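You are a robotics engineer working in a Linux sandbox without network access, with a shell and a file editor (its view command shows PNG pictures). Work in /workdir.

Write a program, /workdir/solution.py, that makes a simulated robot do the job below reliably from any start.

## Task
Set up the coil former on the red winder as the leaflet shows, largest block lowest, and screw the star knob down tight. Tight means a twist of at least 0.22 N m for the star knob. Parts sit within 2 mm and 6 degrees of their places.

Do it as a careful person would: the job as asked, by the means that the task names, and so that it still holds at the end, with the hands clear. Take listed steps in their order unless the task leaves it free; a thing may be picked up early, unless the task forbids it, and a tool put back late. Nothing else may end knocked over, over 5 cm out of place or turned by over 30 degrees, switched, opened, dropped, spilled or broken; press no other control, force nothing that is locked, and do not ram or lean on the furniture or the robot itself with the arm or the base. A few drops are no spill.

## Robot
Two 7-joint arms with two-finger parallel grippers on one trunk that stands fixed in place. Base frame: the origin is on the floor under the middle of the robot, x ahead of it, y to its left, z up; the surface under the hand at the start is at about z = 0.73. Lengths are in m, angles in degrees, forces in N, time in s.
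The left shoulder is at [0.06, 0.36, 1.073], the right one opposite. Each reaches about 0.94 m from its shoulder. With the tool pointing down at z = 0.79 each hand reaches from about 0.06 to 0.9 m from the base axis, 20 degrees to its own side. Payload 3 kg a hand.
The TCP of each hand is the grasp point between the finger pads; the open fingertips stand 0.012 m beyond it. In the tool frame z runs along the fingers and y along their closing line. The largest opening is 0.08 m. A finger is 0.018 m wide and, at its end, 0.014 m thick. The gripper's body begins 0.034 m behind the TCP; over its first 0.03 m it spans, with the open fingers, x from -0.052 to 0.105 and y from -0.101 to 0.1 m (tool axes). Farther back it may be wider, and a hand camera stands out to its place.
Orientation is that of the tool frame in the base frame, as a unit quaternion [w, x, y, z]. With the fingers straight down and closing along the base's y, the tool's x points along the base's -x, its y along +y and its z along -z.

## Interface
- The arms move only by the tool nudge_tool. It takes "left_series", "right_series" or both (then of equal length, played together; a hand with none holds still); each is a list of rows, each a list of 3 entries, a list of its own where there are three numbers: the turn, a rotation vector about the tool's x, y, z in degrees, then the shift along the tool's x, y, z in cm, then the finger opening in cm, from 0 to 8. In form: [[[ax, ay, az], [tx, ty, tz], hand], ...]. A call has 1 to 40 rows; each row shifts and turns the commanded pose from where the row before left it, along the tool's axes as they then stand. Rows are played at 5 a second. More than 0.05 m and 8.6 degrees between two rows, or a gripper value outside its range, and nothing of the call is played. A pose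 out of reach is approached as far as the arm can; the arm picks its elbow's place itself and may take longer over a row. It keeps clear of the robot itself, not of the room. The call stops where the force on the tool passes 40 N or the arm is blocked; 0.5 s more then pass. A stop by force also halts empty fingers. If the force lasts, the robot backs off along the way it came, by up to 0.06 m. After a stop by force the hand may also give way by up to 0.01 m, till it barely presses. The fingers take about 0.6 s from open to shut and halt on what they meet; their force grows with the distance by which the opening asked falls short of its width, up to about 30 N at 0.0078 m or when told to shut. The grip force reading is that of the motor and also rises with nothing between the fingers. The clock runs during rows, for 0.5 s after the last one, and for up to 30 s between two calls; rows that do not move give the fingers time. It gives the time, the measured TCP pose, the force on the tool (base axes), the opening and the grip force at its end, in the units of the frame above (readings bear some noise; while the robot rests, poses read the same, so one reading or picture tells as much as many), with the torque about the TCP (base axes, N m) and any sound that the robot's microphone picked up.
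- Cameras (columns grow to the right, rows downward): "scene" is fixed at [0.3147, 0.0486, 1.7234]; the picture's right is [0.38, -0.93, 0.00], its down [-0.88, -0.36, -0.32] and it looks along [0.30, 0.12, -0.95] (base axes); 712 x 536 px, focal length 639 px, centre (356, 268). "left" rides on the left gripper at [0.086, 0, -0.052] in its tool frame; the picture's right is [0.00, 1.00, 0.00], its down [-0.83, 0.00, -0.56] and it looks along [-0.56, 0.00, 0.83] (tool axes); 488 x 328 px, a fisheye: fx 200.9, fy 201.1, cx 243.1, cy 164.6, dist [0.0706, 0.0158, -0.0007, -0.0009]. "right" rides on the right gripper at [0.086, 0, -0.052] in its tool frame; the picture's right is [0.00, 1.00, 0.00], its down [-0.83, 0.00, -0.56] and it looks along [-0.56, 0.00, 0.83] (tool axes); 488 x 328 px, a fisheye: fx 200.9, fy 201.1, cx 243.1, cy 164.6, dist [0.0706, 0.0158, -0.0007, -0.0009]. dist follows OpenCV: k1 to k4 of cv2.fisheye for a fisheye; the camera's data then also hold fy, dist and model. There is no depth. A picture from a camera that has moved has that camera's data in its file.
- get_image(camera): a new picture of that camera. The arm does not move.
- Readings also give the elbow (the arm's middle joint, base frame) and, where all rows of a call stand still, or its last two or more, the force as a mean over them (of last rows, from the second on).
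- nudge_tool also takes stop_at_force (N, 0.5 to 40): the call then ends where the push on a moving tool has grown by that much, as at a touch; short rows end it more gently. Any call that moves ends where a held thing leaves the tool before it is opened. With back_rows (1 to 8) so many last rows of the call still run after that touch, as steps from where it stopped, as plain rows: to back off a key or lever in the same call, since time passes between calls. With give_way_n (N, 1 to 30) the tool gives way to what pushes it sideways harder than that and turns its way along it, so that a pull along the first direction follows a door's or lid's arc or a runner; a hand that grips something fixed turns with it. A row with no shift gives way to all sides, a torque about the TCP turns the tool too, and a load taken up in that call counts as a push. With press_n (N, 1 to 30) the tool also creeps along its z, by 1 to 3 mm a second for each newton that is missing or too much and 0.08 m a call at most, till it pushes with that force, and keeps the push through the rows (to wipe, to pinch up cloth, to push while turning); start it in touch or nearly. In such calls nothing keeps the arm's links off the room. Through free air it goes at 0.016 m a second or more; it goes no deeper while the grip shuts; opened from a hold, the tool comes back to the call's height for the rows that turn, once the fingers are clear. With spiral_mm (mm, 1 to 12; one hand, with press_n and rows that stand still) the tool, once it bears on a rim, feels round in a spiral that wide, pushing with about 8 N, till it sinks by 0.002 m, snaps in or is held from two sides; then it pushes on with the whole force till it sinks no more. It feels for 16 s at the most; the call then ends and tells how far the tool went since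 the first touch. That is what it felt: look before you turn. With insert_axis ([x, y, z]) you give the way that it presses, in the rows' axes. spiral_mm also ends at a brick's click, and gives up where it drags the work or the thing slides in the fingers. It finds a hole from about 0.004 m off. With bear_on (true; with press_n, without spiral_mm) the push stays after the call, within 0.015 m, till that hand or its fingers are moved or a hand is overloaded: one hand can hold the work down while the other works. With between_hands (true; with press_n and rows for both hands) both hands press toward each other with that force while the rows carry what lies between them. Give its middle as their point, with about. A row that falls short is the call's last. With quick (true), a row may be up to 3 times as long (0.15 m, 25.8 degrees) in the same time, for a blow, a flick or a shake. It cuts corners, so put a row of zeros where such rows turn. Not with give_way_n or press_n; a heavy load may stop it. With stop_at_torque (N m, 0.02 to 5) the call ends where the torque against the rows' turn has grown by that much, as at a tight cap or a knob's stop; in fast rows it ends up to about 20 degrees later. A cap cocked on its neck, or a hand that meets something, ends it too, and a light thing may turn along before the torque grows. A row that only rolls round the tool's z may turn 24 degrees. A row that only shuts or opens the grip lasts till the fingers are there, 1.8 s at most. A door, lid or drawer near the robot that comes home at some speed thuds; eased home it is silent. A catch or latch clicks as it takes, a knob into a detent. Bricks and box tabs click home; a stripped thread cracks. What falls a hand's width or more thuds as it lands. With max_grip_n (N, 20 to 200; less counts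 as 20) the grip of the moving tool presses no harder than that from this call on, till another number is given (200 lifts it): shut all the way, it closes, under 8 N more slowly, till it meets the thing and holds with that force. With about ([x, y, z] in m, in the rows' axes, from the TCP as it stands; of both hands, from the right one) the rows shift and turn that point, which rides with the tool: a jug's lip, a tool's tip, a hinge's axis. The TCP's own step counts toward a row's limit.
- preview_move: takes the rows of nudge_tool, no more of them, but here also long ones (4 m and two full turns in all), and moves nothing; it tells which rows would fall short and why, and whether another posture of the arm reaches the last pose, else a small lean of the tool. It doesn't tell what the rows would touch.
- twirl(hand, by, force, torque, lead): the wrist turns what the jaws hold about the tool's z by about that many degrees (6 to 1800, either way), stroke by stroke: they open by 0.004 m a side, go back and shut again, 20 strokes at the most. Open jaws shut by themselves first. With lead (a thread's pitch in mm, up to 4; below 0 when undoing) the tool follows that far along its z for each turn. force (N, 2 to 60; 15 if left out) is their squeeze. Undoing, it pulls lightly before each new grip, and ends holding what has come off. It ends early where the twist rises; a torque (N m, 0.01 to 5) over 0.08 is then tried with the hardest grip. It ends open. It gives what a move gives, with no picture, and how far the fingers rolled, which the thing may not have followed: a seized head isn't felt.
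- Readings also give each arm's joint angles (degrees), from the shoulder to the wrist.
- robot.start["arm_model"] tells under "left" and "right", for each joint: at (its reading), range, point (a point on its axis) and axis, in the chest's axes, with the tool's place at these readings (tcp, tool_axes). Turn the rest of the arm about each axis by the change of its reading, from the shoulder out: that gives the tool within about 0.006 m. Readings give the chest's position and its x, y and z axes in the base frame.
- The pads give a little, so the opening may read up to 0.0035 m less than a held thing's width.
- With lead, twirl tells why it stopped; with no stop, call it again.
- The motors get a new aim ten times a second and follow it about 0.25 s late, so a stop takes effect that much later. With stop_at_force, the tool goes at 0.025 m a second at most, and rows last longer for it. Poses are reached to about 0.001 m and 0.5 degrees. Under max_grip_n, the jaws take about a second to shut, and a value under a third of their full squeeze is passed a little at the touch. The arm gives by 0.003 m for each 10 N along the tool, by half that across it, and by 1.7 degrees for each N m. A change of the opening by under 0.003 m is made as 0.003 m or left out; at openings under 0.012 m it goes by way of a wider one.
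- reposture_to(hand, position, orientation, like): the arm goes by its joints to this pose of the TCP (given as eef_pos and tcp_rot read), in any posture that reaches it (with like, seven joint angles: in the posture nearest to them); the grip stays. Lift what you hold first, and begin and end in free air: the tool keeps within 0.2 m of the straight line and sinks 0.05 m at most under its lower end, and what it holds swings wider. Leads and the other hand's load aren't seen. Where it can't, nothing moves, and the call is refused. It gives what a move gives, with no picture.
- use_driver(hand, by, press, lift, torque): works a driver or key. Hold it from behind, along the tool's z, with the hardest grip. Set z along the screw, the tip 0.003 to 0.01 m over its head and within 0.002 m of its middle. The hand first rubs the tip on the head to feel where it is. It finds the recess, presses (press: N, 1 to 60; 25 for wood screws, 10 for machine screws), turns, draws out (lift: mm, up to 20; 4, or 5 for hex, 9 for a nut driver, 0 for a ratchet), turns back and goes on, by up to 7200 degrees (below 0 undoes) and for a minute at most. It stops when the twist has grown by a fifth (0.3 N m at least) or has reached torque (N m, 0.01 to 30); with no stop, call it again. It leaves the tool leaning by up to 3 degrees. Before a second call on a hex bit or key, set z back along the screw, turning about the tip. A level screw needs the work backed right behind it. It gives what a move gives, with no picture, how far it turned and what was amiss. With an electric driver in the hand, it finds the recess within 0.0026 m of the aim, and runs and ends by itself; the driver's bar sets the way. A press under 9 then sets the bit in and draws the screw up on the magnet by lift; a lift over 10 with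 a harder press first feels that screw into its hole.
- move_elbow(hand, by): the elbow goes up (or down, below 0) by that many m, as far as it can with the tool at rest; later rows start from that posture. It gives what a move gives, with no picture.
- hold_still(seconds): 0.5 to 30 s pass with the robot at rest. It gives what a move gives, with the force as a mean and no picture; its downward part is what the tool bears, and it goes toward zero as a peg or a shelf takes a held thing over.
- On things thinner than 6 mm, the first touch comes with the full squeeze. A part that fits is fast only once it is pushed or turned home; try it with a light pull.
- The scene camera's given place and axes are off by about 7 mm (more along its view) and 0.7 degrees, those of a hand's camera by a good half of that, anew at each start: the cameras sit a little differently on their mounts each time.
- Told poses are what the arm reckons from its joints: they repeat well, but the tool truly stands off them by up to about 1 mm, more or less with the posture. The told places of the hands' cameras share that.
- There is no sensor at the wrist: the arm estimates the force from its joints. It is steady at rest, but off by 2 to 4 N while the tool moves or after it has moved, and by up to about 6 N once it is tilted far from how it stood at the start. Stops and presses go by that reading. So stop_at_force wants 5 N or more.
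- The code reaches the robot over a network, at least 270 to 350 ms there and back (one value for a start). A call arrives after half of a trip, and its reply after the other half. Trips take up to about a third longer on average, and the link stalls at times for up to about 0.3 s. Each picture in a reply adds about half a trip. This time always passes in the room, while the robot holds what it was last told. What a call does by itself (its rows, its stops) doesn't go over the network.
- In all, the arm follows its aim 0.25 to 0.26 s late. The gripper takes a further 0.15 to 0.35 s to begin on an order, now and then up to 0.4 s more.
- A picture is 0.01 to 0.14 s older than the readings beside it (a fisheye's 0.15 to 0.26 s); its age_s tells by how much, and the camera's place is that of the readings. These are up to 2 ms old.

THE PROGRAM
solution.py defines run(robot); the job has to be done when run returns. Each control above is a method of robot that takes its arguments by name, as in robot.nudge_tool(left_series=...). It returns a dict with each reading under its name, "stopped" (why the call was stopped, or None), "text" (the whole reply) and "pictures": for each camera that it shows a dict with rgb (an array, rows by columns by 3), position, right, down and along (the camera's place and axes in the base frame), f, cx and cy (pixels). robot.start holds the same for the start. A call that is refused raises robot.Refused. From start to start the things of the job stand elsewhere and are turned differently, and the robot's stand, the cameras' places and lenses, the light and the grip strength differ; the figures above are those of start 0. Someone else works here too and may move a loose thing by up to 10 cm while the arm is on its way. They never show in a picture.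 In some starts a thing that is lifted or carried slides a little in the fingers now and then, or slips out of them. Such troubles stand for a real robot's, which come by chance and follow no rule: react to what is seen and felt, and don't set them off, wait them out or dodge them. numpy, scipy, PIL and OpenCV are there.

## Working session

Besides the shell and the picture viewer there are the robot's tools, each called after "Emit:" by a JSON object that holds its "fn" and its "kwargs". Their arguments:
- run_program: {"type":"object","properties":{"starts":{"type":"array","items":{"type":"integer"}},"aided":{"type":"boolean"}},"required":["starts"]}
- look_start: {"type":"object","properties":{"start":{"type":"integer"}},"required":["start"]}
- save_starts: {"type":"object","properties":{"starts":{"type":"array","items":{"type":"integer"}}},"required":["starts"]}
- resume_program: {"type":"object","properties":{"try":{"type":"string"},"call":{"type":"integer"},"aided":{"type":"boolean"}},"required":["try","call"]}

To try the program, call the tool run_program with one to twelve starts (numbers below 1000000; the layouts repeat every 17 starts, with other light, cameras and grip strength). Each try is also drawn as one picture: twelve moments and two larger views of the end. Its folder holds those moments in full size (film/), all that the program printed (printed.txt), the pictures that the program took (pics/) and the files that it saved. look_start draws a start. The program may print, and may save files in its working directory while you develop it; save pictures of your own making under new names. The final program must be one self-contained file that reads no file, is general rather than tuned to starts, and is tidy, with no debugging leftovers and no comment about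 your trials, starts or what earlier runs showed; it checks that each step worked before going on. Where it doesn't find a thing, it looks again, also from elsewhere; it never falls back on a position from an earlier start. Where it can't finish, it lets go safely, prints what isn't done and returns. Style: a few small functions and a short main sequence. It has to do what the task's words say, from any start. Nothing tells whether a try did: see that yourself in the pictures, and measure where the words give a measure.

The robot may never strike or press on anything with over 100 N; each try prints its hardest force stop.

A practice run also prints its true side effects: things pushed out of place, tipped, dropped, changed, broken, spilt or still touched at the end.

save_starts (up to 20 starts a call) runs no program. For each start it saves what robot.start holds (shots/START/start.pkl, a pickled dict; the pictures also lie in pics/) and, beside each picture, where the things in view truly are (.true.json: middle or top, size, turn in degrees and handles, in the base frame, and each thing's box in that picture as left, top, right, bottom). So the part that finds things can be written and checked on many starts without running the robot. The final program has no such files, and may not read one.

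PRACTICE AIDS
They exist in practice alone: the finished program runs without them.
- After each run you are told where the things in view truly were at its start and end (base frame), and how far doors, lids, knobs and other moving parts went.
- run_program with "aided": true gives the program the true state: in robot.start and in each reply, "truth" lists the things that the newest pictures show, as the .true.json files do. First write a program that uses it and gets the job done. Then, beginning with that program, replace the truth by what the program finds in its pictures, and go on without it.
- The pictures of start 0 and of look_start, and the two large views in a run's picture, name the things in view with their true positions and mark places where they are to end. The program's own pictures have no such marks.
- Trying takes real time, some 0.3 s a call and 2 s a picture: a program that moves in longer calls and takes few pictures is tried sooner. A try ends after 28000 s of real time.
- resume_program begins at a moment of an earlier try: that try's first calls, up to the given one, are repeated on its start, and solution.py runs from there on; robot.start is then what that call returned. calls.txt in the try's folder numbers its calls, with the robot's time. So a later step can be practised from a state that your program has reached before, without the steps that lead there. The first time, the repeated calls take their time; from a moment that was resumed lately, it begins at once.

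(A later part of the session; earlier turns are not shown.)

Emit:
{"fn": "run_program", "kwargs": {"starts": [17,18,19,20,22,25], "aided": true}}

```text
start 17: the program ran to its end; ended at 899 s after 292 calls; force stops 0; side effects: none; picture: runs/022_start17/film.png
truly, at the start (base frame, m): large former block middle [0.525, 0.168, 0.738], turned 59.0 degrees; divider plate middle [0.585, 0.407, 0.746], turned -93.0 degrees; medium former block middle [0.611, -0.022, 0.738], turned 86.0 degrees; divider plate middle [0.68, 0.41, 0.746], turned -90.0 degrees; small former block middle [0.768, 0.176, 0.738], turned 43.0 degrees; cheek plate middle [0.77, 0.41, 0.747], turned -90.0 degrees; star knob middle [0.691, -0.051, 0.741], turned 172.0 degrees
truly, at the end (base frame, m): large former block middle [0.63, 0.22, 0.81], turned -90.0 degrees; divider plate middle [0.63, 0.22, 0.84], turned -90.0 degrees; medium former block middle [0.63, 0.22, 0.83], turned 90.0 degrees; divider plate middle [0.63, 0.22, 0.82], turned -90.0 degrees; small former block middle [0.63, 0.22, 0.85], turned -90.0 degrees; cheek plate middle [0.63, 0.22, 0.861], turned -90.0 degrees; star knob middle [0.63, 0.22, 0.875], turned 111.0 degrees
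DROP first divider [0.67 0.39 0.92]
Trying again: test drop.
DROP second divider [0.58 0.4  0.92]
Trying again: test drop.
DROP small block [0.77 0.17 0.89]
Trying again: test drop.
DROP star knob [ 0.68 -0.01  0.92]
Trying again: test drop.
The star knob takes a twist of 0.68 N m.
calls 292 real 973 cpu 103

start 18: the program ran to its end; ended at 957 s after 308 calls; force stops 0; side effects: none; picture: runs/022_start18/film.png
truly, at the start (base frame, m): large former block middle [0.754, 0.227, 0.738], turned 101.0 degrees; divider plate middle [0.59, 0.41, 0.746], turned -90.0 degrees; medium former block middle [0.748, 0.022, 0.738], turned -100.0 degrees; divider plate middle [0.685, 0.414, 0.746], turned -86.0 degrees; small former block middle [0.559, 0.235, 0.738], turned 103.0 degrees; cheek plate middle [0.764, 0.419, 0.747], turned -91.0 degrees; star knob middle [0.58, 0.14, 0.741], turned -30.0 degrees
truly, at the end (base frame, m): large former block middle [0.63, 0.22, 0.81], turned 91.0 degrees; divider plate middle [0.63, 0.22, 0.84], turned -90.0 degrees; medium former block middle [0.63, 0.22, 0.83], turned -90.0 degrees; divider plate middle [0.63, 0.22, 0.82], turned -89.0 degrees; small former block middle [0.63, 0.22, 0.85], turned 90.0 degrees; cheek plate middle [0.63, 0.22, 0.861], turned -90.0 degrees; star knob middle [0.63, 0.22, 0.875], turned -101.0 degrees
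DROP large block [0.75 0.24 0.92]
Trying again: test drop.
DROP second divider [0.59 0.41 0.92]
Trying again: test drop.
DROP cheek plate [0.76 0.42 0.85]
Trying again: test drop.
DROP star knob [0.58 0.14 0.79]
Trying again: test drop.
The star knob takes a twist of 0.60 N m.
calls 308 real 988 cpu 132

start 19: the program ran to its end; ended at 945 s after 304 calls; force stops 0; side effects: none; picture: runs/022_start19/film.png
truly, at the start (base frame, m): large former block middle [0.781, -0.113, 0.738], turned 81.0 degrees; divider plate middle [0.64, 0.26, 0.746], turned -90.0 degrees; medium former block middle [0.764, 0.009, 0.738], turned 85.0 degrees; divider plate middle [0.722, 0.259, 0.746], turned -90.0 degrees; small former block middle [0.467, -0.159, 0.738], turned 142.0 degrees; cheek plate middle [0.82, 0.26, 0.747], turned -90.0 degrees; star knob middle [0.616, 0.005, 0.741], turned 31.0 degrees
truly, at the end (base frame, m): large former block middle [0.68, 0.07, 0.81], turned -90.0 degrees; divider plate middle [0.68, 0.07, 0.84], turned -90.0 degrees; medium former block middle [0.68, 0.07, 0.83], turned 90.0 degrees; divider plate middle [0.68, 0.07, 0.82], turned -90.0 degrees; small former block middle [0.68, 0.07, 0.85], turned 90.0 degrees; cheek plate middle [0.68, 0.07, 0.861], turned -90.0 degrees; star knob middle [0.68, 0.07, 0.875], turned 0.0 degrees
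DROP large block [ 0.64 -0.06  0.93]
DROP first divider [0.69 0.1  0.93]
Trying again: test drop.
Trying again: stopped in row 3 (left hand): the held thing left the tool; the commanded pose is now the measured one.
DROP medium block [ 0.75 -0.07  0.8 ]
Trying again: test drop.
DROP star knob [ 0.55 -0.    0.93]
The star knob takes a twist of 0.70 N m.
calls 304 real 1033 cpu 122

start 20: the program ran to its end; ended at 1448 s after 450 calls; force stops 0; side effects: none; picture: runs/022_start20/film.png
truly, at the start (base frame, m): large former block middle [0.63, 0.104, 0.738], turned -8.0 degrees; divider plate middle [0.69, 0.41, 0.746], turned -90.0 degrees; medium former block middle [0.861, 0.101, 0.738], turned 24.0 degrees; divider plate middle [0.785, 0.407, 0.746], turned -91.0 degrees; small former block middle [0.529, -0.01, 0.738], turned -64.0 degrees; cheek plate middle [0.874, 0.411, 0.747], turned -93.0 degrees; star knob middle [0.622, 0.196, 0.741], turned 120.0 degrees
truly, at the end (base frame, m): large former block middle [0.73, 0.22, 0.81], turned -90.0 degrees; divider plate middle [0.73, 0.22, 0.84], turned 90.0 degrees; medium former block middle [0.73, 0.22, 0.83], turned -90.0 degrees; divider plate middle [0.73, 0.22, 0.82], turned -90.0 degrees; small former block middle [0.73, 0.22, 0.85], turned -90.0 degrees; cheek plate middle [0.73, 0.22, 0.861], turned -90.0 degrees; star knob middle [0.73, 0.22, 0.875], turned 83.0 degrees
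DROP large block [0.63 0.1  0.9 ]
Trying again: test drop.
DROP first divider [0.69 0.41 0.84]
Trying again: test drop.
Trying again: the left hand fell short.
DROP medium block [0.86 0.1  0.91]
Trying again: test drop.
Trying again: the second divider is not properly in the hand.
DROP star knob [0.67 0.21 0.93]
Trying again: test drop.
Trying again: there is no room to get at the star knob.
Trying again: the star knob is no longer where it was.
Trying again: there is no room to get at the star knob.
The star knob takes a twist of 0.48 N m.
calls 450 real 1325 cpu 259

start 22: the program ran to its end; ended at 1039 s after 344 calls; force stops 0; side effects: none; picture: runs/022_start22/film.png
truly, at the start (base frame, m): large former block middle [0.675, -0.056, 0.738], turned -107.0 degrees; divider plate middle [0.59, 0.31, 0.746], turned -90.0 degrees; medium former block middle [0.502, 0.076, 0.738], turned 2.0 degrees; divider plate middle [0.686, 0.312, 0.746], turned -88.0 degrees; small former block middle [0.657, -0.21, 0.738], turned 116.0 degrees; cheek plate middle [0.77, 0.31, 0.747], turned -90.0 degrees; star knob middle [0.747, 0.083, 0.742], turned -71.0 degrees
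truly, at the end (base frame, m): large former block middle [0.63, 0.12, 0.81], turned -90.0 degrees; divider plate middle [0.63, 0.12, 0.84], turned -90.0 degrees; medium former block middle [0.63, 0.12, 0.83], turned -91.0 degrees; divider plate middle [0.63, 0.12, 0.82], turned -91.0 degrees; small former block middle [0.63, 0.12, 0.85], turned 90.0 degrees; cheek plate middle [0.63, 0.12, 0.861], turned -90.0 degrees; star knob middle [0.63, 0.12, 0.875], turned -139.0 degrees
DROP large block [ 0.67 -0.06  0.85]
Trying again: test drop.
DROP small block [ 0.64 -0.08  0.93]
Trying again: test drop.
DROP cheek plate [0.73 0.37 0.93]
Trying again: the fingers met something on their way to the cheek plate.
Trying again: stopped in row 10 (left hand): the held thing left the tool; the commanded pose is now the measured one.
DROP star knob [0.69 0.03 0.93]
The star knob takes a twist of 0.63 N m.
calls 344 real 1071 cpu 146

start 25: the program ran to its end; ended at 604 s after 243 calls; force stops 1, the hardest at 40 N; side effects: none; picture: runs/022_start25/film.png
truly, at the start (base frame, m): large former block middle [0.586, 0.342, 0.738], turned 33.0 degrees; divider plate middle [0.69, 0.46, 0.746], turned -90.0 degrees; medium former block middle [0.648, -0.014, 0.738], turned 15.0 degrees; divider plate middle [0.78, 0.453, 0.746], turned -86.0 degrees; small former block middle [0.673, 0.111, 0.738], turned -142.0 degrees; cheek plate middle [0.877, 0.468, 0.747], turned -89.0 degrees; star knob middle [0.569, 0.231, 0.741], turned -166.0 degrees
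truly, at the end (base frame, m): large former block middle [0.73, 0.27, 0.81], turned -90.0 degrees; divider plate middle [0.645, 0.46, 0.736], turned -90.0 degrees; medium former block middle [0.73, 0.27, 0.83], turned 90.0 degrees; divider plate middle [0.73, 0.27, 0.82], turned -90.0 degrees; small former block middle [0.673, 0.111, 0.738], turned -142.0 degrees; cheek plate middle [0.877, 0.468, 0.747], turned -89.0 degrees; star knob middle [0.569, 0.231, 0.741], turned -166.0 degrees
DROP first divider [0.69 0.46 0.84]
Trying again: test drop.
Trying again: the second divider is no longer where it was.
DROP second divider [0.69 0.46 0.81]
Trying again: test drop.
Trying again: the fingers missed the second divider.
Trying again: the fingers missed the second divider.
Trying again: the fingers missed the second divider.
Trying again: the fingers met something on their way to the second divider.
Trying again: the fingers met something on their way to the second divider.
Trying again: the fingers met something on their way to the second divider.
Trying again: the fingers met something on their way to the second divider.
Trying again: the fingers met something on their way to the second divider.
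Trying again: the fingers met something on their way to the second divider.
Trying again: the fingers met something on their way to the second divider.
Not done: the second divider could not be seated. Not on the winder: second divider, small block, cheek plate, star knob.
calls 243 real 481 cpu 92
```

```bash
cd /workdir/dev; ls; wc -l p*.py; cat p1_vision.py
```

```text
a.txt
b.txt
base.py
build.sh
cases.pkl
collect.py
det.pkl
dr.py
drops.pkl
drops.py
ed.py
exp.py
fa.pkl
fb.pkl
geo.py
lint.py
loads.py
loadsA.pkl
loadsB.pkl
m1.png
m2.png
m3.png
mkresume.py
mont.py
mounts.pkl
off.py
old
p1_vision.py
p2_hand.py
p3_bench.py
p4_plan.py
p5_steps.py
replay.py
resume.py
rp.py
scenes.pkl
scenes_old.pkl
shim.py
show.py
solution_016.py
t1.py
t10.py
t11.py
t12.py
t13.py
t14.py
t15.py
t15old.py
t16.py
t17.py
t18.py
t19.py
t2.py
t20.py
t21.py
t22.py
t23.py
t24.py
t25.py
t26.py
t27.py
t28.py
t29.py
t3.py
t30.py
t31.py
t32.py
t4.py
t5.py
t6.py
t7.py
t8.py
t9.py
truth.py
  475 p1_vision.py
   90 p2_hand.py
  146 p3_bench.py
  139 p4_plan.py
  267 p5_steps.py
 1117 total
"""Stacks the coil former on the red winder and screws the star knob tight.

Things are found by fitting their shapes to the hand cameras' pictures. Poses
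are 4 x 4 matrices in the base frame; lengths are in m and angles in degrees.
"""
from collections import namedtuple
from contextlib import suppress
from functools import lru_cache
from itertools import product, takewhile
from operator import itemgetter

import cv2
import numpy as np
from numpy.linalg import inv, norm
from scipy.spatial.transform import Rotation

TABLE_ABOUT = 0.73
RACK, FACEPLATE, PIN_TOP, STUD_TOP = 0.014, 0.072, 0.132, 0.146  # over the table
TRAVEL = STUD_TOP + 0.05  # height of the TCP at which a load clears everything
FINGERTIP, WIDEST = 0.0126, 0.08
STRETCH = 0.703  # from shoulder to wrist, with the elbow still bent
SPIRAL_TRAVEL = 0.08
THREAD_MM = 1.25
TIGHT_NM, AIM_NM = 0.22, 0.4
SURE = 0.64  # the least score of a shape that fits the right thing
OVERTURNED = 42  # a tilt from which a thing has to be set upright first
NEAR_RIGHT, FAR_LEFT = (0.26, -0.65), (1.25, 0.75)  # corners of the area that is searched
LOOKOUTS = [(0.5, 0.35), (0.5, 0.1), (0.48, -0.12), (0.7, -0.15), (0.7, 0.45), (0.35, -0.3)]

# How far a pose may be from its guess: shifts and turns in the thing's own axes.
LYING = np.array([0.005, 0.005, 0.0003, 0.3, 0.3, 8])
TUMBLED = np.array([0.008, 0.008, 0.008, 18, 14, 14])
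LEANING = np.array([0.02, 0.008, 0.008, 2, 4, 4])
HELD = np.array([0.005, 0.002, 0.003, 3, 6, 6])
THREADED = np.array([0.001, 0.001, 0.003, 1.5, 1.5, 6])
BOLTED = np.array([0.01, 0.01, 0.01, 0.02, 0.02, 5])
MOUNTED = np.array([0.004, 0.004, 0.004, 0.5, 0.5, 0.5])

first = itemgetter(0)


class Unfinished(Exception):
    """The job cannot be taken any further."""


class Setback(Exception):
    """A step went wrong, and can be tried again after a fresh look."""


# ---------------------------------------------------------------- geometry

def frame(place=(0, 0, 0), turn=(0, 0, 0)):
    """Pose, or stack of poses, from a place and a rotation vector."""
    place, turn = np.broadcast_arrays(np.array(place, float), np.array(turn, float))
    pose = np.tile(np.eye(4), place.shape[:-1] + (1, 1))
    pose[..., :3, :3] = Rotation.from_rotvec(turn.copy(), degrees=True).as_matrix()
    pose[..., :3, 3] = place
    return pose


def spin(x=0, y=0, z=0):
    return frame(turn=(x, y, z))


def shift(x=0, y=0, z=0):
    return frame((x, y, z))


def turn_of(pose):
    return Rotation.from_matrix(pose[:3, :3]).as_rotvec(degrees=True)


def yaw_of(pose):
    return np.degrees(np.arctan2(pose[1, 0], pose[0, 0]))


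def tilt_of(pose):
    return np.degrees(np.arccos(np.clip(pose[2, 2], -1, 1)))


def apart(a, b):
    return norm(a[:3, 3] - b[:3, 3])


def placed(pose, points):
    return points @ np.swapaxes(pose[..., :3, :3], -1, -2) + pose[..., None, :3, 3]


STILL, DOWN = np.eye(4), spin(y=180)


def at_height(pose, z):
    return shift(z=z - pose[2, 3]) @ pose


def tool_at(place, yaw=0, pitch=0, roll=0):
    """Tool pose with the fingers down; pitch raises the hand's camera."""
    return frame(place, (0, 0, yaw)) @ DOWN @ spin(y=pitch) @ spin(x=roll)


Slab = namedtuple("Slab", "length width low high x y radius", defaults=(0, 0, 0))


def gap(solids, points, rising=True):
    """Least distance of points from the (slabs, pose); with rising, on their way up as well."""
    least = 1.0
    for slabs, pose in solids:
        x, y, z = placed(inv(pose), points).T
        for s in slabs:
            dx, dy = abs(x - s.x) - s.length / 2 + s.radius, abs(y - s.y) - s.width / 2 + s.radius
            side = np.where((dx > 0) & (dy > 0), np.sqrt(dx * dx + dy * dy), np.maximum(dx, dy)) - s.radius
            over = z - s.high if rising else np.maximum(z - s.high, s.low - z)
            least = min(least, np.maximum(side, over).min())
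    return least


def hidden(solids, points, eye):
    """Which points have one of the (slabs, pose) between them and the eye."""
    out = np.zeros(len(points), bool)
    for slabs, pose in solids:
        local = placed(inv(pose), points).T
        way = placed(inv(pose), eye[None]).T - local + 1e-9
        for s in slabs:
            a = (np.c_[[s.x - s.length / 2, s.y - s.width / 2, s.low]] - local) / way
            b = (np.c_[[s.x + s.length / 2, s.y + s.width / 2, s.high]] - local) / way
            enter, leave = np.minimum(a, b).max(0), np.maximum(a, b).min(0)
            out |= (enter > 1e-3) & (enter < np.minimum(leave, 1))
    return out


# ------------------------------------------------------------------ shapes

def stadium(length, width):
    angle = np.radians(np.linspace(-90, 90, 9))
    end = np.c_[length - width + width * np.cos(angle), width * np.sin(angle)] / 2
    return np.r_[end, -end]


def rectangle(length, width):
    return np.array([[1, -1], [1, 1], [-1, 1], [-1, -1]]) * [length / 2, width / 2]


def circle(radius, centre=(0, 0), lobes=0.0, corners=12):
    angle = np.arange(corners) * 2 * np.pi / corners
    radii = radius / np.cos(np.pi / corners) + lobes * np.cos(5 * angle)
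    return np.c_[radii * np.cos(angle), radii * np.sin(angle)] + centre


def rim(outline, z, wall=0.0, spacing=0.005):
    """Edge samples: point, outward normal, and height of the wall's other rim."""
    rows = []
    for a, b in zip(outline, np.roll(outline, -1, 0)):
        count, (dx, dy) = int(norm(b - a) / spacing) + 1, (b - a) / norm(b - a)
        rows += [[*(a + (b - a) * (i + 0.5) / count), z, dy, -dx, 0, wall] for i in range(count)]
    return np.array(rows)


def prism(outline, low, high):
    return np.r_[rim(outline, high, low - high), rim(outline, low, high - low)]


def colour_probes(outline, low, high, margin, count=30):
    """Points just inside an outline and, to go with each, points just outside its two rims."""
    ring = rim(outline, 0)
    ring = ring[np.linspace(0, len(ring), count, endpoint=False).astype(int)]
    return [ring[:, :3] + [0, 0, z] + out * (margin * ring[:, 3:6] + [0, 0, 0.0012 * up])
            for out in (-1, 1) for z, up in ((low, -1), (high, 1))]


class Shape:
    """A thing's colour, visible edges and bulk, in its own axes."""

    def __init__(self, name, colour, outline, low, high, slabs, details=(), probes=None):
        self.name, self.colour, self.slabs, self.top = name, colour, slabs, high
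        self.length, self.width = np.ptp(outline, axis=0).tolist()
        self.bottom = min(s.low for s in slabs)
        self.edges = np.vstack([prism(outline, low, high), *details])
        self.hull = self.edges[:, :3]
        self.probes = np.vstack(probes or colour_probes(outline, low, high, max(0.002, self.width / 30)))


def knob_probes():
    """The knob is black from its hub to its top, except for the brass bush there."""
    body, hub, under, bush = (rim(circle(radius, corners=30), z)[:, :3] for radius, z in (
        (0.0125, 0.009), (0.008, -0.009), (0.012, -0.0135), (0.0054, 0.0115)))
    *_, low, high = colour_probes(circle(0.017, lobes=0.002, corners=30), -0.003, 0.0125, 0.002)
    deep = body.copy()
    deep[::6], low[::3], high[::3] = hub[::6], under[::3], bush[::3]
    return [deep, body, low, high]


def holed_part(name, colour, length, width, height):
    top = height / 2
    holes = [rim(circle(r, (x, 0)), top) for x, r in ((-0.024, 0.0036), (0, 0.0045), (0.024, 0.0036))]
    slab = Slab(length, width, -top, top, radius=width / 2)
    return Shape(name, colour, stadium(length, width), -top, top, [slab], holes)


STACK = [holed_part("large block", "wood", 0.112, 0.044, 0.016),
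         holed_part("first divider", "brown", 0.128, 0.058, 0.004),
         holed_part("medium block", "wood", 0.094, 0.036, 0.016),
         holed_part("second divider", "brown", 0.128, 0.058, 0.004),
         holed_part("small block", "wood", 0.076, 0.028, 0.016),
         holed_part("cheek plate", "pale", 0.128, 0.058, 0.006)]
KNOB = Shape("star knob", "black", circle(0.017, lobes=0.0022, corners=40), 0, 0.0095,
             [Slab(0.034, 0.034, 0, 0.0095, radius=0.013), Slab(0.02, 0.02, -0.0115, 0.0115, radius=0.01)],
             [prism(circle(0.01), -0.0115, -0.002), rim(circle(0.015, lobes=0.0022, corners=25), 0.0115),
              rim(circle(0.0066, corners=24), 0.0115), rim(circle(0.004, corners=16), 0.0115)], knob_probes())
WINDER = Shape("winder", "pale", stadium(0.128, 0.058), FACEPLATE - 0.006, FACEPLATE,
               [Slab(0.124, 0.104, 0, 0.008), Slab(0.088, 0.072, 0, 0.06),  # base, housing
                Slab(0.114, 0.094, 0, 0.0125),  # bolt heads
                Slab(0.128, 0.058, FACEPLATE - 0.006, FACEPLATE, radius=0.029),
                Slab(0.056, 0.01, FACEPLATE, PIN_TOP), Slab(0.012, 0.012, FACEPLATE, STUD_TOP),
                Slab(0.008, 0.03, 0.035, 0.043, 0, 0.05),  # crank: shaft, arm, handle
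                Slab(0.058, 0.008, 0.024, 0.043, 0.025, 0.062),
                Slab(0.016, 0.042, 0.019, 0.036, 0.052, 0.083)],
               [prism(rectangle(0.1238, 0.104), 0.0015, 0.008),
                *(rim(circle(0.00485, bolt), 0.0129) for bolt in rectangle(0.104, 0.084))])
LEAFLET = Shape("leaflet", "pale", rectangle(0.42, 0.3), -0.001, 0,
                [Slab(0.44, 0.32, -0.1, 0.008)])


def resting_poses(shape, perch=None):
    """The ways a thing rests over a point of the table; with a perch's height, also after a fall."""
    if shape is LEAFLET:
        return [shift(z=0.007) @ spin(x=60) @ shift(y=shape.width / 2)]
    poses = [shift(z=z - shape.bottom) for z in ((0, RACK, 2 * RACK, perch) if perch else (0, RACK))]
    if perch:
        poses += [shift(z=shape.width / 2) @ spin(x=tilt) for tilt in (-90, -60, 60, 90)]
        poses += [poses[0] @ DOWN] * (shape is KNOB)
    return poses


def hand_slabs(opening):
    """The gripper in tool axes; its camera sees the first five slabs."""
    fingers = [slab for side in (1, -1) for slab in (
        Slab(0.019, 0.014, -0.012, FINGERTIP, 0, side * (opening / 2 + 0.007)),
        Slab(0.021, 0.024, -0.034, -0.008, 0, side * (opening / 2 + 0.016)))]
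    return fingers + [Slab(0.042, 0.206, -0.06, -0.034), Slab(0.064, 0.208, -0.15, -0.06),
                      Slab(0.11, 0.11, -0.28, -0.1), Slab(0.026, 0.08, -0.115, -0.055, -0.04),
                      Slab(0.05, 0.016, -0.115, -0.06, 0.055), Slab(0.04, 0.03, -0.085, -0.037, 0.092)]


@lru_cache
def hand_points(opening):
    points = []
    for s in hand_slabs(opening):
        spans = [(s.x - s.length / 2, s.x + s.length / 2), (s.y - s.width / 2, s.y + s.width / 2),
                 (s.low, s.high)]
        spacing = 0.009 if s.high > -0.05 else 0.02
        grid = np.array(list(product(*(np.linspace(a, b, int((b - a) / spacing) + 2) for a, b in spans))))
        points.append(grid[((grid == grid.min(0)) | (grid == grid.max(0))).any(1)])
    return np.vstack(points)


# ------------------------------------------------------------------ vision

def colour_masks(rgb):
    """Sorts pixels by their colour relative to the green mat."""
    logs = np.log(cv2.GaussianBlur(rgb, (0, 0), 0.7) + 8)
    tones = np.dstack([logs[..., 0] - logs[..., 1], logs[..., 2] - logs[..., 1], logs.mean(2)])
    lit = cv2.blur(tones, (7, 7))[tones[..., 2] > 4]
    redness = lit[:, 0] + lit[:, 1] / 2
    tones -= np.median(lit[redness < np.percentile(redness, 30)], axis=0)
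    contrast = norm(tones[..., :2], axis=2)
    red, blue, light = np.moveaxis(tones - [0.115, 0.055, 0], 2, 0)  # from grey
    hue = np.degrees(np.arctan2(-blue, red))
    green = (red < -0.055) | ((red < -0.03) & (blue < -0.03))
    dull = green | (np.hypot(red, blue) < np.interp(light, (-1, -0.6), (0.23, 0.12)))
    vivid = ~dull & (contrast > 0.55 * cv2.dilate(contrast, np.ones((5, 5))))
    shade = cv2.blur(light * green, (41, 41)) / (cv2.blur(1.0 * green, (41, 41)) + 0.05)
    return {"mat": green, "pale": dull & ~green & (light > -0.55),
            "black": dull & (light - shade < np.minimum(1.5 * (red + blue) - 0.1, -0.2)),
            "red": vivid & (abs(hue) < 9), "brown": vivid & (hue > 9) & (hue < 43),
            "wood": vivid & (hue > 43) & (hue < 100)}


class View:
    """A hand camera's picture, with the state of that hand."""

    def __init__(self, picture, mount, tool, opening):
        self.masks = colour_masks(np.float32(picture["rgb"]))
        self.rgb = np.float32(picture["rgb"] * (125 / np.median(picture["rgb"])))
        self.mount, self.tool = mount, tool
        self.hand = (hand_slabs(opening)[:5], tool)
        axes = Rotation.from_matrix(np.c_[picture["right"], picture["down"], picture["along"]])
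        self.told = frame(picture["position"], axes.as_rotvec(degrees=True))
        self.focal = np.array([picture["f"], picture["fy"]])
        self.centre = np.array([picture["cx"], picture["cy"]])
        self.lens = [*picture["dist"][::-1], 1]

    @property
    def camera(self):
        return self.told @ self.mount

    def pixels(self, points, correction=np.eye(4)):
        local = placed(inv(self.camera @ correction), points)
        side = np.hypot(local[..., :1], local[..., 1:2]) + 1e-12
        angle = np.minimum(np.arctan2(side, local[..., 2:]), 1.6)
        return local[..., :2] / side * angle * np.polyval(self.lens, angle ** 2) * self.focal + self.centre

    def points(self, pixels, z):
        """Where the pixels' rays come down to the height z."""
        flat = (pixels - self.centre) / self.focal + 1e-9
        side, angles = norm(flat, axis=1, keepdims=True), np.linspace(0, 1.5, 200)
        angle = np.interp(side, angles * np.polyval(self.lens, angles ** 2), angles)
        rays = np.c_[flat / side * np.sin(angle), np.cos(angle)] @ self.camera[:3, :3].T
        return self.camera[:3, 3] + rays * abs(self.camera[2, 3] - z) / np.maximum(-rays[:, 2:], 0.05)

    def covers(self, pixels):
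        off = pixels - self.centre
        return (abs(off[..., 1]) < self.rgb.shape[0] / 2 - 5) & (norm(off, axis=-1) < 0.475 * self.rgb.shape[1])

    def share(self, colour, points):
        """The share of the points that show that colour."""
        return read(np.float32(self.masks[colour]), self.pixels(points)[None]).mean()

    def patch(self, colour, z):
        """Area and place, at the height z, of the largest patch of that colour."""
        *_, stats, middles = cv2.connectedComponentsWithStats(cv2.erode(np.uint8(self.masks[colour]), None))
        stats[0] = 0
        return max(zip(stats[:, cv2.CC_STAT_AREA], self.points(middles, z)), key=first)

    def evidence(self, colour, solids, z):
        """Per pixel: 1 for that colour, -1 for another, 0 where the height z is out of sight."""
        grid = np.dstack(np.meshgrid(*(np.arange(1.5, n, 4) for n in self.rgb.shape[1::-1])))
        blocked = hidden([self.hand, *solids], self.points(grid.reshape(-1, 2), z), self.camera[:3, 3])
        clear = np.float32(self.covers(grid) & ~blocked.reshape(grid.shape[:2]))
        return (cv2.resize(clear, self.rgb.shape[1::-1]) > 0.9) * np.float32(2 * self.masks[colour] - 1)


def read(image, pixels, mode=cv2.INTER_LINEAR):
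    return cv2.remap(image, np.float32(pixels), None, mode)


def match(shape, poses, sights):
    """How well the shape at each pose fits the colours in (view, evidence); 1 at best."""
    total = seen = 0
    for view, evidence in sights:
        values = read(evidence, view.pixels(placed(poses, shape.probes))).reshape(len(poses), 2, 2, -1)
        inside, outside = values.min(2).swapaxes(0, 1)
        weight = abs(inside * outside) > 0
        total, seen = total + (weight * (inside - outside)).mean(1) / 2, seen + weight.mean(1)
    return total / np.maximum(seen, 0.6)


def climb(shape, guesses, spread, sights):
    """Random local search, from the best of the guesses, for the best colour match."""
    guess = guesses[match(shape, guesses, sights).argmax()]
    random, best = np.random.default_rng(0), np.zeros((1, 6))
    for scale in (1, 1, 0.7, 0.5, 0.35, 0.2, 0.1):
        trials = np.r_[best, np.resize(best, (320, 6)) + random.normal(size=(320, 6)) * scale]
        poses = guess @ frame(*np.hsplit(trials * spread, 2))
        order = np.argsort(0.003 * (trials ** 2).sum(1) - match(shape, poses, sights))
        best = trials[order[:8]]
    return poses[order[0]]


Edges = namedtuple("Edges", "local found across strength vagueness")


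def find_edges(view, shape, pose, solids, reach):
    """Pairs the visible edge samples with the picture's edges within reach of them."""
    eye = view.camera[:3, 3]
    local, outward, wall = shape.edges[:, :3], shape.edges[:, 3:6], shape.edges[:, 6]
    sight = placed(inv(pose), eye[None]) - local
    wall_seen = (wall != 0) & ((sight * outward).sum(1) > 0)
    pixels, ahead, twin = (view.pixels(placed(pose, local + step)) for step in (
        0, 1e-4 * np.cross([0, 0, 1], outward), np.outer(wall, [0, 0, 1])))
    across = (ahead - pixels)[:, ::-1] * [1, -1] / norm(ahead - pixels, axis=1, keepdims=True)
    # Two rims that are too close to tell apart count as one vague edge between them.
    between = abs(((twin - pixels) * across).sum(1))
    merged = wall_seen & (between < 3.5)
    local = local + np.outer(merged * wall / 2, [0, 0, 1])
    pixels = view.pixels(placed(pose, local))
    seen = (wall_seen | ((sight[:, 2] > 0) == (wall <= 0))) & view.covers(pixels)
    seen &= ~hidden([view.hand, (shape.slabs, pose), *solids], placed(pose, local), eye)

    span = max(reach * view.focal[0] / norm(sight, axis=1).mean(), 1.2 + reach * 600)
    steps = np.arange(-span - 1, span + 1, 0.25)
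    profile = read(view.rgb, pixels[:, None] + across[:, None] * steps[:, None], cv2.INTER_CUBIC)
    slope, steps = norm(profile[:, 4:] - profile[:, :-4], axis=2), steps[3:-3]
    before, here, after = slope[:, :-2], slope[:, 1:-1], slope[:, 2:]
    peaks = here * (here >= before) * (here > after)
    best = np.arange(len(peaks)), (peaks * np.exp(-(steps / span) ** 2)).argmax(1)
    finer = (before - after)[best] / ((before - 2 * here + after)[best] - 1e-6) / 8
    found = pixels + across * (steps[best[1]] + finer.clip(-0.2, 0.2))[:, None]
    strength, vagueness = ((peaks[best] - 4) / 20).clip(0, 1), 0.3 + merged * between / 3
    return Edges(*(values[seen] for values in (local, found, across, strength, vagueness)))


def fit(shape, guess, pose, spread, views, solids, calibrate=False):
    """Fits the shape's edges, and with calibrate the camera's place on its mount as well.

    Returns the pose and the share of the visible edges that the pictures bear out.
    """
    def misses(x):
        moved, correction = guess @ frame(x[:, :3], x[:, 3:6]), frame(x[:, 6:9], x[:, 9:])
        return np.hstack([((view.pixels(placed(moved, e.local), correction) - e.found) * e.across).sum(2)
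                          for view, e in zip(views, edges)])

    scale, off = np.r_[spread, MOUNTED * calibrate] + 1e-12, inv(guess) @ pose
    x = np.r_[off[:3, 3], turn_of(off), np.zeros(6)]
    for reach in (0.003, 0.002, 0.001, 0.0005, 0.0005):
        edges = [find_edges(view, shape, pose, solids, reach) for view in views]
        *_, strength, vagueness = map(np.concatenate, zip(*edges))
        for _ in range(3):
            miss, *nudged = misses(x + 0.01 * np.r_[np.zeros((1, 12)), np.diag(scale)]) / vagueness
            trust = strength / np.hypot(1, miss / (1 + 1000 * reach))
            slopes = (nudged - miss) / 0.01 * trust
            x -= scale * np.linalg.solve(slopes @ slopes.T + 9 * np.eye(12), slopes @ (miss * trust) + 9 * x / scale)
        pose = guess @ frame(x[:3], x[3:6])
        views[0].mount[:], x[6:] = views[0].mount @ frame(x[6:9], x[9:]), 0
    return pose, np.exp(-(miss / 2.8) ** 2) @ np.sqrt(strength) / max(len(miss), 20)


def showing(shape, pose, sights):
    """The three nearest sights in which the shape at that pose would show."""
    shares = [abs(read(evidence, view.pixels(placed(pose, shape.probes))[None])).mean() for view, evidence in sights]
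    plain = [sight for sight, share in zip(sights, shares) if share > (0.2 if shape is LEAFLET else 0.45)]
    return sorted(plain, key=lambda sight: apart(sight[0].camera, pose))[:3]


def locate(shape, guess, spread, sights, solids, tries=1):
    """The shape's best pose near the guess, as (score, pose); the right thing scores over SURE."""
    def scored(start):
        pose, support = fit(shape, guess, start, spread, [view for view, _ in sights], solids)
        return (2 * support + match(shape, pose[None], sights)[0]) / 3, pose

    best = scored(climb(shape, guess[None], spread, sights))
    for n, nudge in enumerate(np.random.default_rng(0).normal(0, spread / 3, (tries - 1, 6))):
        nudge = frame(nudge[:3], nudge[3:])
        # Colours mislead where the background is alike, so some fits start without them.
        starts = guess @ shift(*(3 * nudge[:3, 3] * (n > 0))), climb(shape, best[1][None] @ nudge, spread / 3, sights)
        best = max(best, *map(scored, starts), key=first)
    return best


def candidates(shape, sight, table, rests):
    """The few best places anywhere in a (view, evidence) for each resting pose of the shape."""
    view, evidence = sight
    dense = cv2.blur(np.float32(evidence > 0), (5, 5)) > (0.3 if shape is KNOB else 0.6)
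    cell = 0.02 if shape is LEAFLET else 0.006
    yaws = np.arange(-180, 0, 18 if shape is KNOB else 12)
    for rest in rests:
        spots = view.points(np.argwhere(dense)[:, ::-1], table + rest[2, 3] + shape.top)[:, :2]
        spots = spots[(norm(spots - view.camera[:2, 3], axis=1) < 0.75) & (spots > NEAR_RIGHT).all(1)
                      & (spots < FAR_LEFT).all(1)]
        spots = np.unique(np.round(spots / cell), axis=0)[:30000] * cell
        if len(spots):
            places = frame(np.c_[spots, np.full(len(spots), table)])
            places = places[np.argsort(-match(shape, places @ spin(z=-90) @ rest, [sight]))[:1000]]
            poses = np.concatenate([places @ spin(z=yaw) @ rest for yaw in yaws])
            scores = match(shape, poses, [sight])
            for _ in range(3):
                if scores.max() > 0.35:
                    yield scores.max(), poses[scores.argmax()]
                    scores[norm(poses[:, :3, 3] - poses[scores.argmax(), :3, 3], axis=1) < shape.width] = 0


def calibrate(shape, spot, spread, views, solids):
    """From views all round a thing near the spot, fits the camera's place and the thing's pose."""
    sights = [(view, view.evidence(shape.colour, solids, spot[2] + shape.top)) for view in views]
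    near, mount = np.arange(-0.06, 0.06, 0.008), views[0].mount
    mount[:] = STILL
    places = frame([spot + [x, y, 0] for x, y in product(near, near)])
    pose = climb(shape, np.concatenate([places @ spin(z=yaw) for yaw in range(-180, 0, 12)]), spread, sights)
    # A camera off its place sees the thing displaced, in a direction that turns with the hand.
    seeming = np.hstack([climb(shape, pose[None], LYING, [sight])[:2, 3] for sight in sights])
    effects = np.vstack([np.c_[np.eye(2), -view.camera[:2, :3]] for view in views])
    pose[:2, 3], mount[:3, 3] = np.split(np.linalg.lstsq(effects, seeming, rcond=0.2)[0], [2])
    pose = climb(shape, pose[None], spread / 3, sights)
    for _ in range(2):
        pose, support = fit(shape, at_height(pose, spot[2]), pose, spread, views, solids, calibrate=True)
    return pose, support
```

```bash
cd /workdir/dev; cat p2_hand.py p3_bench.py
```

```text
# ------------------------------------------------------------------- hands

class Hand:
    """One arm with its gripper and camera."""

    def __init__(self, robot, name):
        self.robot, self.name, self.reply = robot, name, robot.start
        self.side = 1 if name == "left" else -1
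        self.shoulder = np.add(robot.start["chest position"], [0.06, 0.36 * self.side, 0])
        self.parked = tool_at([0.35, 0.5 * self.side, 1.05])
        self.mount, self.calibrated = np.eye(4), False
        self.opening, self.load = WIDEST, None  # load: the held thing's pose in tool axes

    def reading(self, what):
        return self.reply[f"{self.name}_{what}"]

    @property
    def tool(self):
        turn = Rotation.from_quat(np.roll(self.reading("tcp_rot"), -1))
        return frame(self.reading("eef_pos"), turn.as_rotvec(degrees=True))

    @property
    def holding(self):
        return self.load is not None and self.reading("width") > 0.01

    def look(self):
        picture = self.robot.get_image(camera=self.name)["pictures"][self.name]
        return View(picture, self.mount, self.tool, self.reading("width"))

    def easy_yaw(self, pose):
        """The tool's yaw at that place with the wrist in the middle of its range."""
        x, y, _ = pose[:3, 3] - self.shoulder
        return np.degrees(np.arctan2(y, x)) - 45 * self.side

    def coordinates(self, pose):
        """Place, yaw, pitch and roll as for tool_at, with the yaw in the wrist's range."""
        yaw, pitch, roll = Rotation.from_matrix((pose @ DOWN)[:3, :3]).as_euler("ZYX", degrees=True)
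        easy = self.easy_yaw(pose)
        return np.r_[pose[:3, 3], easy + (yaw - easy + 180) % 360 - 180, pitch, -roll]

    def wrist_turn(self, pose):
        return self.coordinates(pose)[3] - self.easy_yaw(pose)

    def reaches(self, pose):
        x, y, z = placed(inv(pose), self.shoulder[None])[0]
        stretch = np.hypot(z + 0.207, np.hypot(x, y) - 0.088)
        outward = (pose[:3, 3] - self.shoulder)[:2]  # pointing far that way brings the wrist down
        return stretch < STRETCH and abs(self.wrist_turn(pose)) < 150 and pose[:2, 2] @ outward < 0.6 * norm(outward)

    def order(self, control, **arguments):
        """Calls one of the robot's controls; returns why the call was stopped, if it was."""
        try:
            self.reply = control(**arguments)
        except self.robot.Refused as refusal:
            raise Setback(refusal) from None
        if "left the tool" in (self.reply["stopped"] or ""):
            self.load = None
        return self.reply["stopped"]

    def play(self, steps, **options):
        """Plays relative poses as rows."""
        rows = [[turn_of(step).tolist(), (100 * step[:3, 3]).tolist(), 100 * float(self.opening)] for step in steps]
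        return self.order(self.robot.nudge_tool, **{f"{self.name}_series": rows}, **options)

    def glide(self, goal, pace=1.0, **options):
        """Moves straight toward the goal; returns whether something stopped the move."""
        a, b = self.coordinates(self.tool), self.coordinates(goal)
        count = int(max(norm((b - a)[:3]) / 0.045, abs(b - a)[3:].sum() / 8.4) / pace) + 1
        path = [tool_at(c[:3], *c[3:]) for c in np.linspace(a, b, count + 1)]
        steps = [inv(before) @ after for before, after in zip(path, path[1:])] + [STILL]
        return any(self.play(steps[i:i + 40], **options) for i in range(0, len(steps), 40))

    def move(self, goal, pace=1.0, within=0.004, **options):
        for _ in range(3):
            if self.glide(goal, pace, **options):
                raise Setback(self.reply["stopped"])
            if apart(self.tool, goal) < within:
                break
        if apart(self.tool, goal) > 0.01:
            raise Setback(f"the {self.name} hand fell short")

    def press(self, steps, **options):
        """Plays relative poses while bearing lightly down."""
        self.play(steps, press_n=8, insert_axis=(-self.tool[2, :3]).tolist(), **options)

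    def set_fingers(self, opening):
        self.opening = min(opening, WIDEST)
        self.play([STILL] * 4)


# ------------------------------------------------------------------- bench

class Bench:
    """The two hands, and what is known about the things on the table."""

    def __init__(self, robot):
        self.left, self.right = self.hands = Hand(robot, "left"), Hand(robot, "right")
        self.table, self.places, self.overviews = TABLE_ABOUT, {}, []
        self.loose, self.last_seen, self.tried_grips = [LEAFLET, *STACK, KNOB], {}, []

    def solids(self, without=()):
        return [(shape.slabs, pose) for shape, pose in self.places.items() if shape not in without]

    def sights(self, shape, views, z):
        return [(view, view.evidence(shape.colour, self.solids(self.loose), z)) for view in views]

    def locate(self, shape, guess, spread, views, tries=4):
        return locate(shape, guess, spread, self.sights(shape, views, guess[2, 3]), self.solids(self.loose), tries)

    def seat(self, shape):
        """Where a thing belongs on the winder."""
        below = STACK[:[*STACK, KNOB].index(shape)]
        return self.places[WINDER] @ shift(z=FACEPLATE + sum(s.top - s.bottom for s in below) - shape.bottom)

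    def fix(self, shape, pose):
        self.loose.remove(shape)
        self.places[shape] = pose

    def travel(self, hand, goal):
        """Takes the hand to the goal, or over it, high enough to clear everything."""
        safe, pace = self.table + TRAVEL, 1
        if hand.holding:
            safe, pace = safe + 0.06 * max(norm((pose @ hand.load)[:2, 2]) for pose in (hand.tool, goal)), 0.7
        if hand.tool[2, 3] < safe - 0.005:
            hand.move(at_height(hand.tool, safe), pace / 2)
        goal = at_height(goal, max(safe, goal[2, 3]))
        if apart(hand.tool, goal) > 0.003 or norm(turn_of(inv(hand.tool) @ goal)) > 1:
            hand.move(goal, pace)

    def call_in(self, hand):
        """Parks the other hand, to give this one room."""
        for other in self.hands:
            if other is not hand and apart(other.tool, other.parked) > 0.02:
                self.travel(other, other.parked)

    def look_at(self, hand, spot, turn=0, pitch=0, height=TRAVEL):
        """A view from over the spot, or from as near to it as the hand can safely get."""
        self.call_in(hand)
        goal = tool_at([*spot[:2], self.table + height], hand.easy_yaw(shift(*spot)) + turn * hand.side, pitch)
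        swept = prism(circle(0.12), 0.03, 0.1)[:, :3]
        for _ in range(60):
            if not hand.reaches(goal) or gap(self.solids(), swept + goal[:3, 3]) < 0.02:
                goal[:2, 3] += 0.03 * (hand.shoulder + [0.3, 0, 0] - goal[:3, 3])[:2]
        with suppress(Setback):
            self.travel(hand, goal)
        return hand.look()

    def review(self, views):
        """Forgets the loose things that the views show to be gone."""
        for shape in [shape for shape in self.loose if shape in self.places]:
            pose = self.places[shape]
            sights = showing(shape, pose, self.sights(shape, views, self.table))
            if sights and apart(sights[0][0].camera, pose) < 0.45 and match(shape, pose[None], sights)[0] < 0.25:
                del self.places[shape]

    def finds(self, shape, views, rests, spread, tries=1):
        """Yields (score, pose, shape) for all that looks like the thing in two of the views or more."""
        sights, tried = self.sights(shape, views, self.table), []
        guesses = [guess for sight in sights for guess in candidates(shape, sight, self.table, rests)]
        for _, guess in sorted(guesses, key=first, reverse=True):
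            near = showing(shape, guess, sights)
            fresh = all(apart(guess, other) > 0.01 or tilt_of(inv(other) @ guess) > 20 for other in tried)
            if fresh and len(near) > 1 and match(shape, guess[None], near)[0] > 0.15:
                tried.append(guess)
                yield *locate(shape, guess, spread, near, self.solids(self.loose), tries), shape

    def on_stud(self, pose):
        return norm((pose - self.places[WINDER])[:2, 3]) < 0.004 and pose[2, 3] > self.table + FACEPLATE

    def has_room(self, shape, pose):
        """Whether the thing could lie there without being inside the table or something else."""
        core = placed(pose, np.c_[rectangle(0.6 * shape.length, 0.02), np.zeros(4)])
        return (placed(pose, shape.hull)[:, 2].min() > self.table - 0.006
                and gap(self.solids([shape]), core, rising=False) > -0.003)

    def search(self, views, shapes):
        """Looks for those of the things that are missing; the best fits get their places first."""
        finds = [find for shape in shapes if shape not in self.places
                 for find in self.finds(shape, views, resting_poses(shape), LEANING if shape is LEAFLET else LYING)]
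        for score, pose, shape in sorted(finds, key=first, reverse=True):
            if score > SURE and shape not in self.places and all(apart(pose, p) > 0.025 for p in self.places.values()):
                self.places[shape] = pose

    def likeliest(self, shape, views):
        """The best (score, pose) for a thing that may have fallen and lie any way up."""
        perch = self.seat(shape)[2, 3] + shape.bottom - self.table
        finds = [(score + 0.05, pose) for score, pose, _ in self.finds(shape, views, resting_poses(shape), LYING)]
        for score, pose, _ in self.finds(shape, views, resting_poses(shape, perch), TUMBLED, 2):
            finds.append((score, pose @ DOWN if tilt_of(pose) > 90 and shape is not KNOB else pose))
        return max((find for find in finds if self.has_room(shape, find[1])), key=first, default=(0, STILL))

    def views_of(self, spot):
        views = [self.look_at(self.left, spot, turn, height=TRAVEL + 0.02) for turn in (-105, 10, 120)]
        self.review(views)
        return views

    def find(self, shape):
        """Looks where the thing was last seen, and then all over the table, until it is found."""
        winder, best = self.places[WINDER][:3, 3], (0, None)
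        for n, spot in enumerate([self.last_seen.get(shape, winder), winder, *LOOKOUTS]):
            if shape not in self.places or LEAFLET not in self.places:
                views = self.views_of(spot)
                self.search(views, [other for other in self.loose if other is not shape])
            if shape not in self.places:
                score, pose = self.likeliest(shape, views)
                if score > max(SURE - 0.06, best[0]) and norm(pose[:2, 3] - spot[:2]) > 0.1:
                    score, pose = self.likeliest(shape, self.views_of(pose[:3, 3]))
                debug("likeliest", shape.name, score, pose)
                best = max(best, (score, pose), key=first)
                if best[0] > SURE + max(0.1 - 0.05 * n, -0.02):
                    self.places[shape] = best[1]
        if shape not in self.places:
            raise Unfinished(f"the {shape.name} is nowhere to be seen")

    def look_round(self, hand, spot):
        stations = (-115, 0), (-35, 0), (-35, 25), (50, -15), (50, 25), (120, 0)
        return [self.look_at(hand, spot, turn, pitch) for turn, pitch in stations]

    def survey(self):
        """Finds the winder, calibrates the left camera on it, and finds the loose things."""
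        self.overviews = [self.look_at(self.left, spot, 55, 15, 0.27) for spot in LOOKOUTS[:3]]
        patches = [view.patch("red", self.table + 0.02) for view in self.overviews]
        for _, spot in sorted(patches, key=first, reverse=True):
            views = self.look_round(self.left, spot + [0.03, 0, 0])
            pose, support = calibrate(WINDER, spot + [0.03, 0, -0.02], BOLTED, views, [])
            if support > SURE:
                break
        else:
            raise Unfinished("the red winder is nowhere to be seen")
        handle = np.linspace([0.052, 0.075, 0.03], [0.052, 0.1, 0.03], 9)
        self.places[WINDER] = max(pose, pose @ spin(z=180),
                                  key=lambda p: sum(view.share("black", placed(p, handle)) for view in views))
        self.table, self.left.calibrated = pose[2, 3], True
        self.search(self.overviews + views[::5], self.loose)
```

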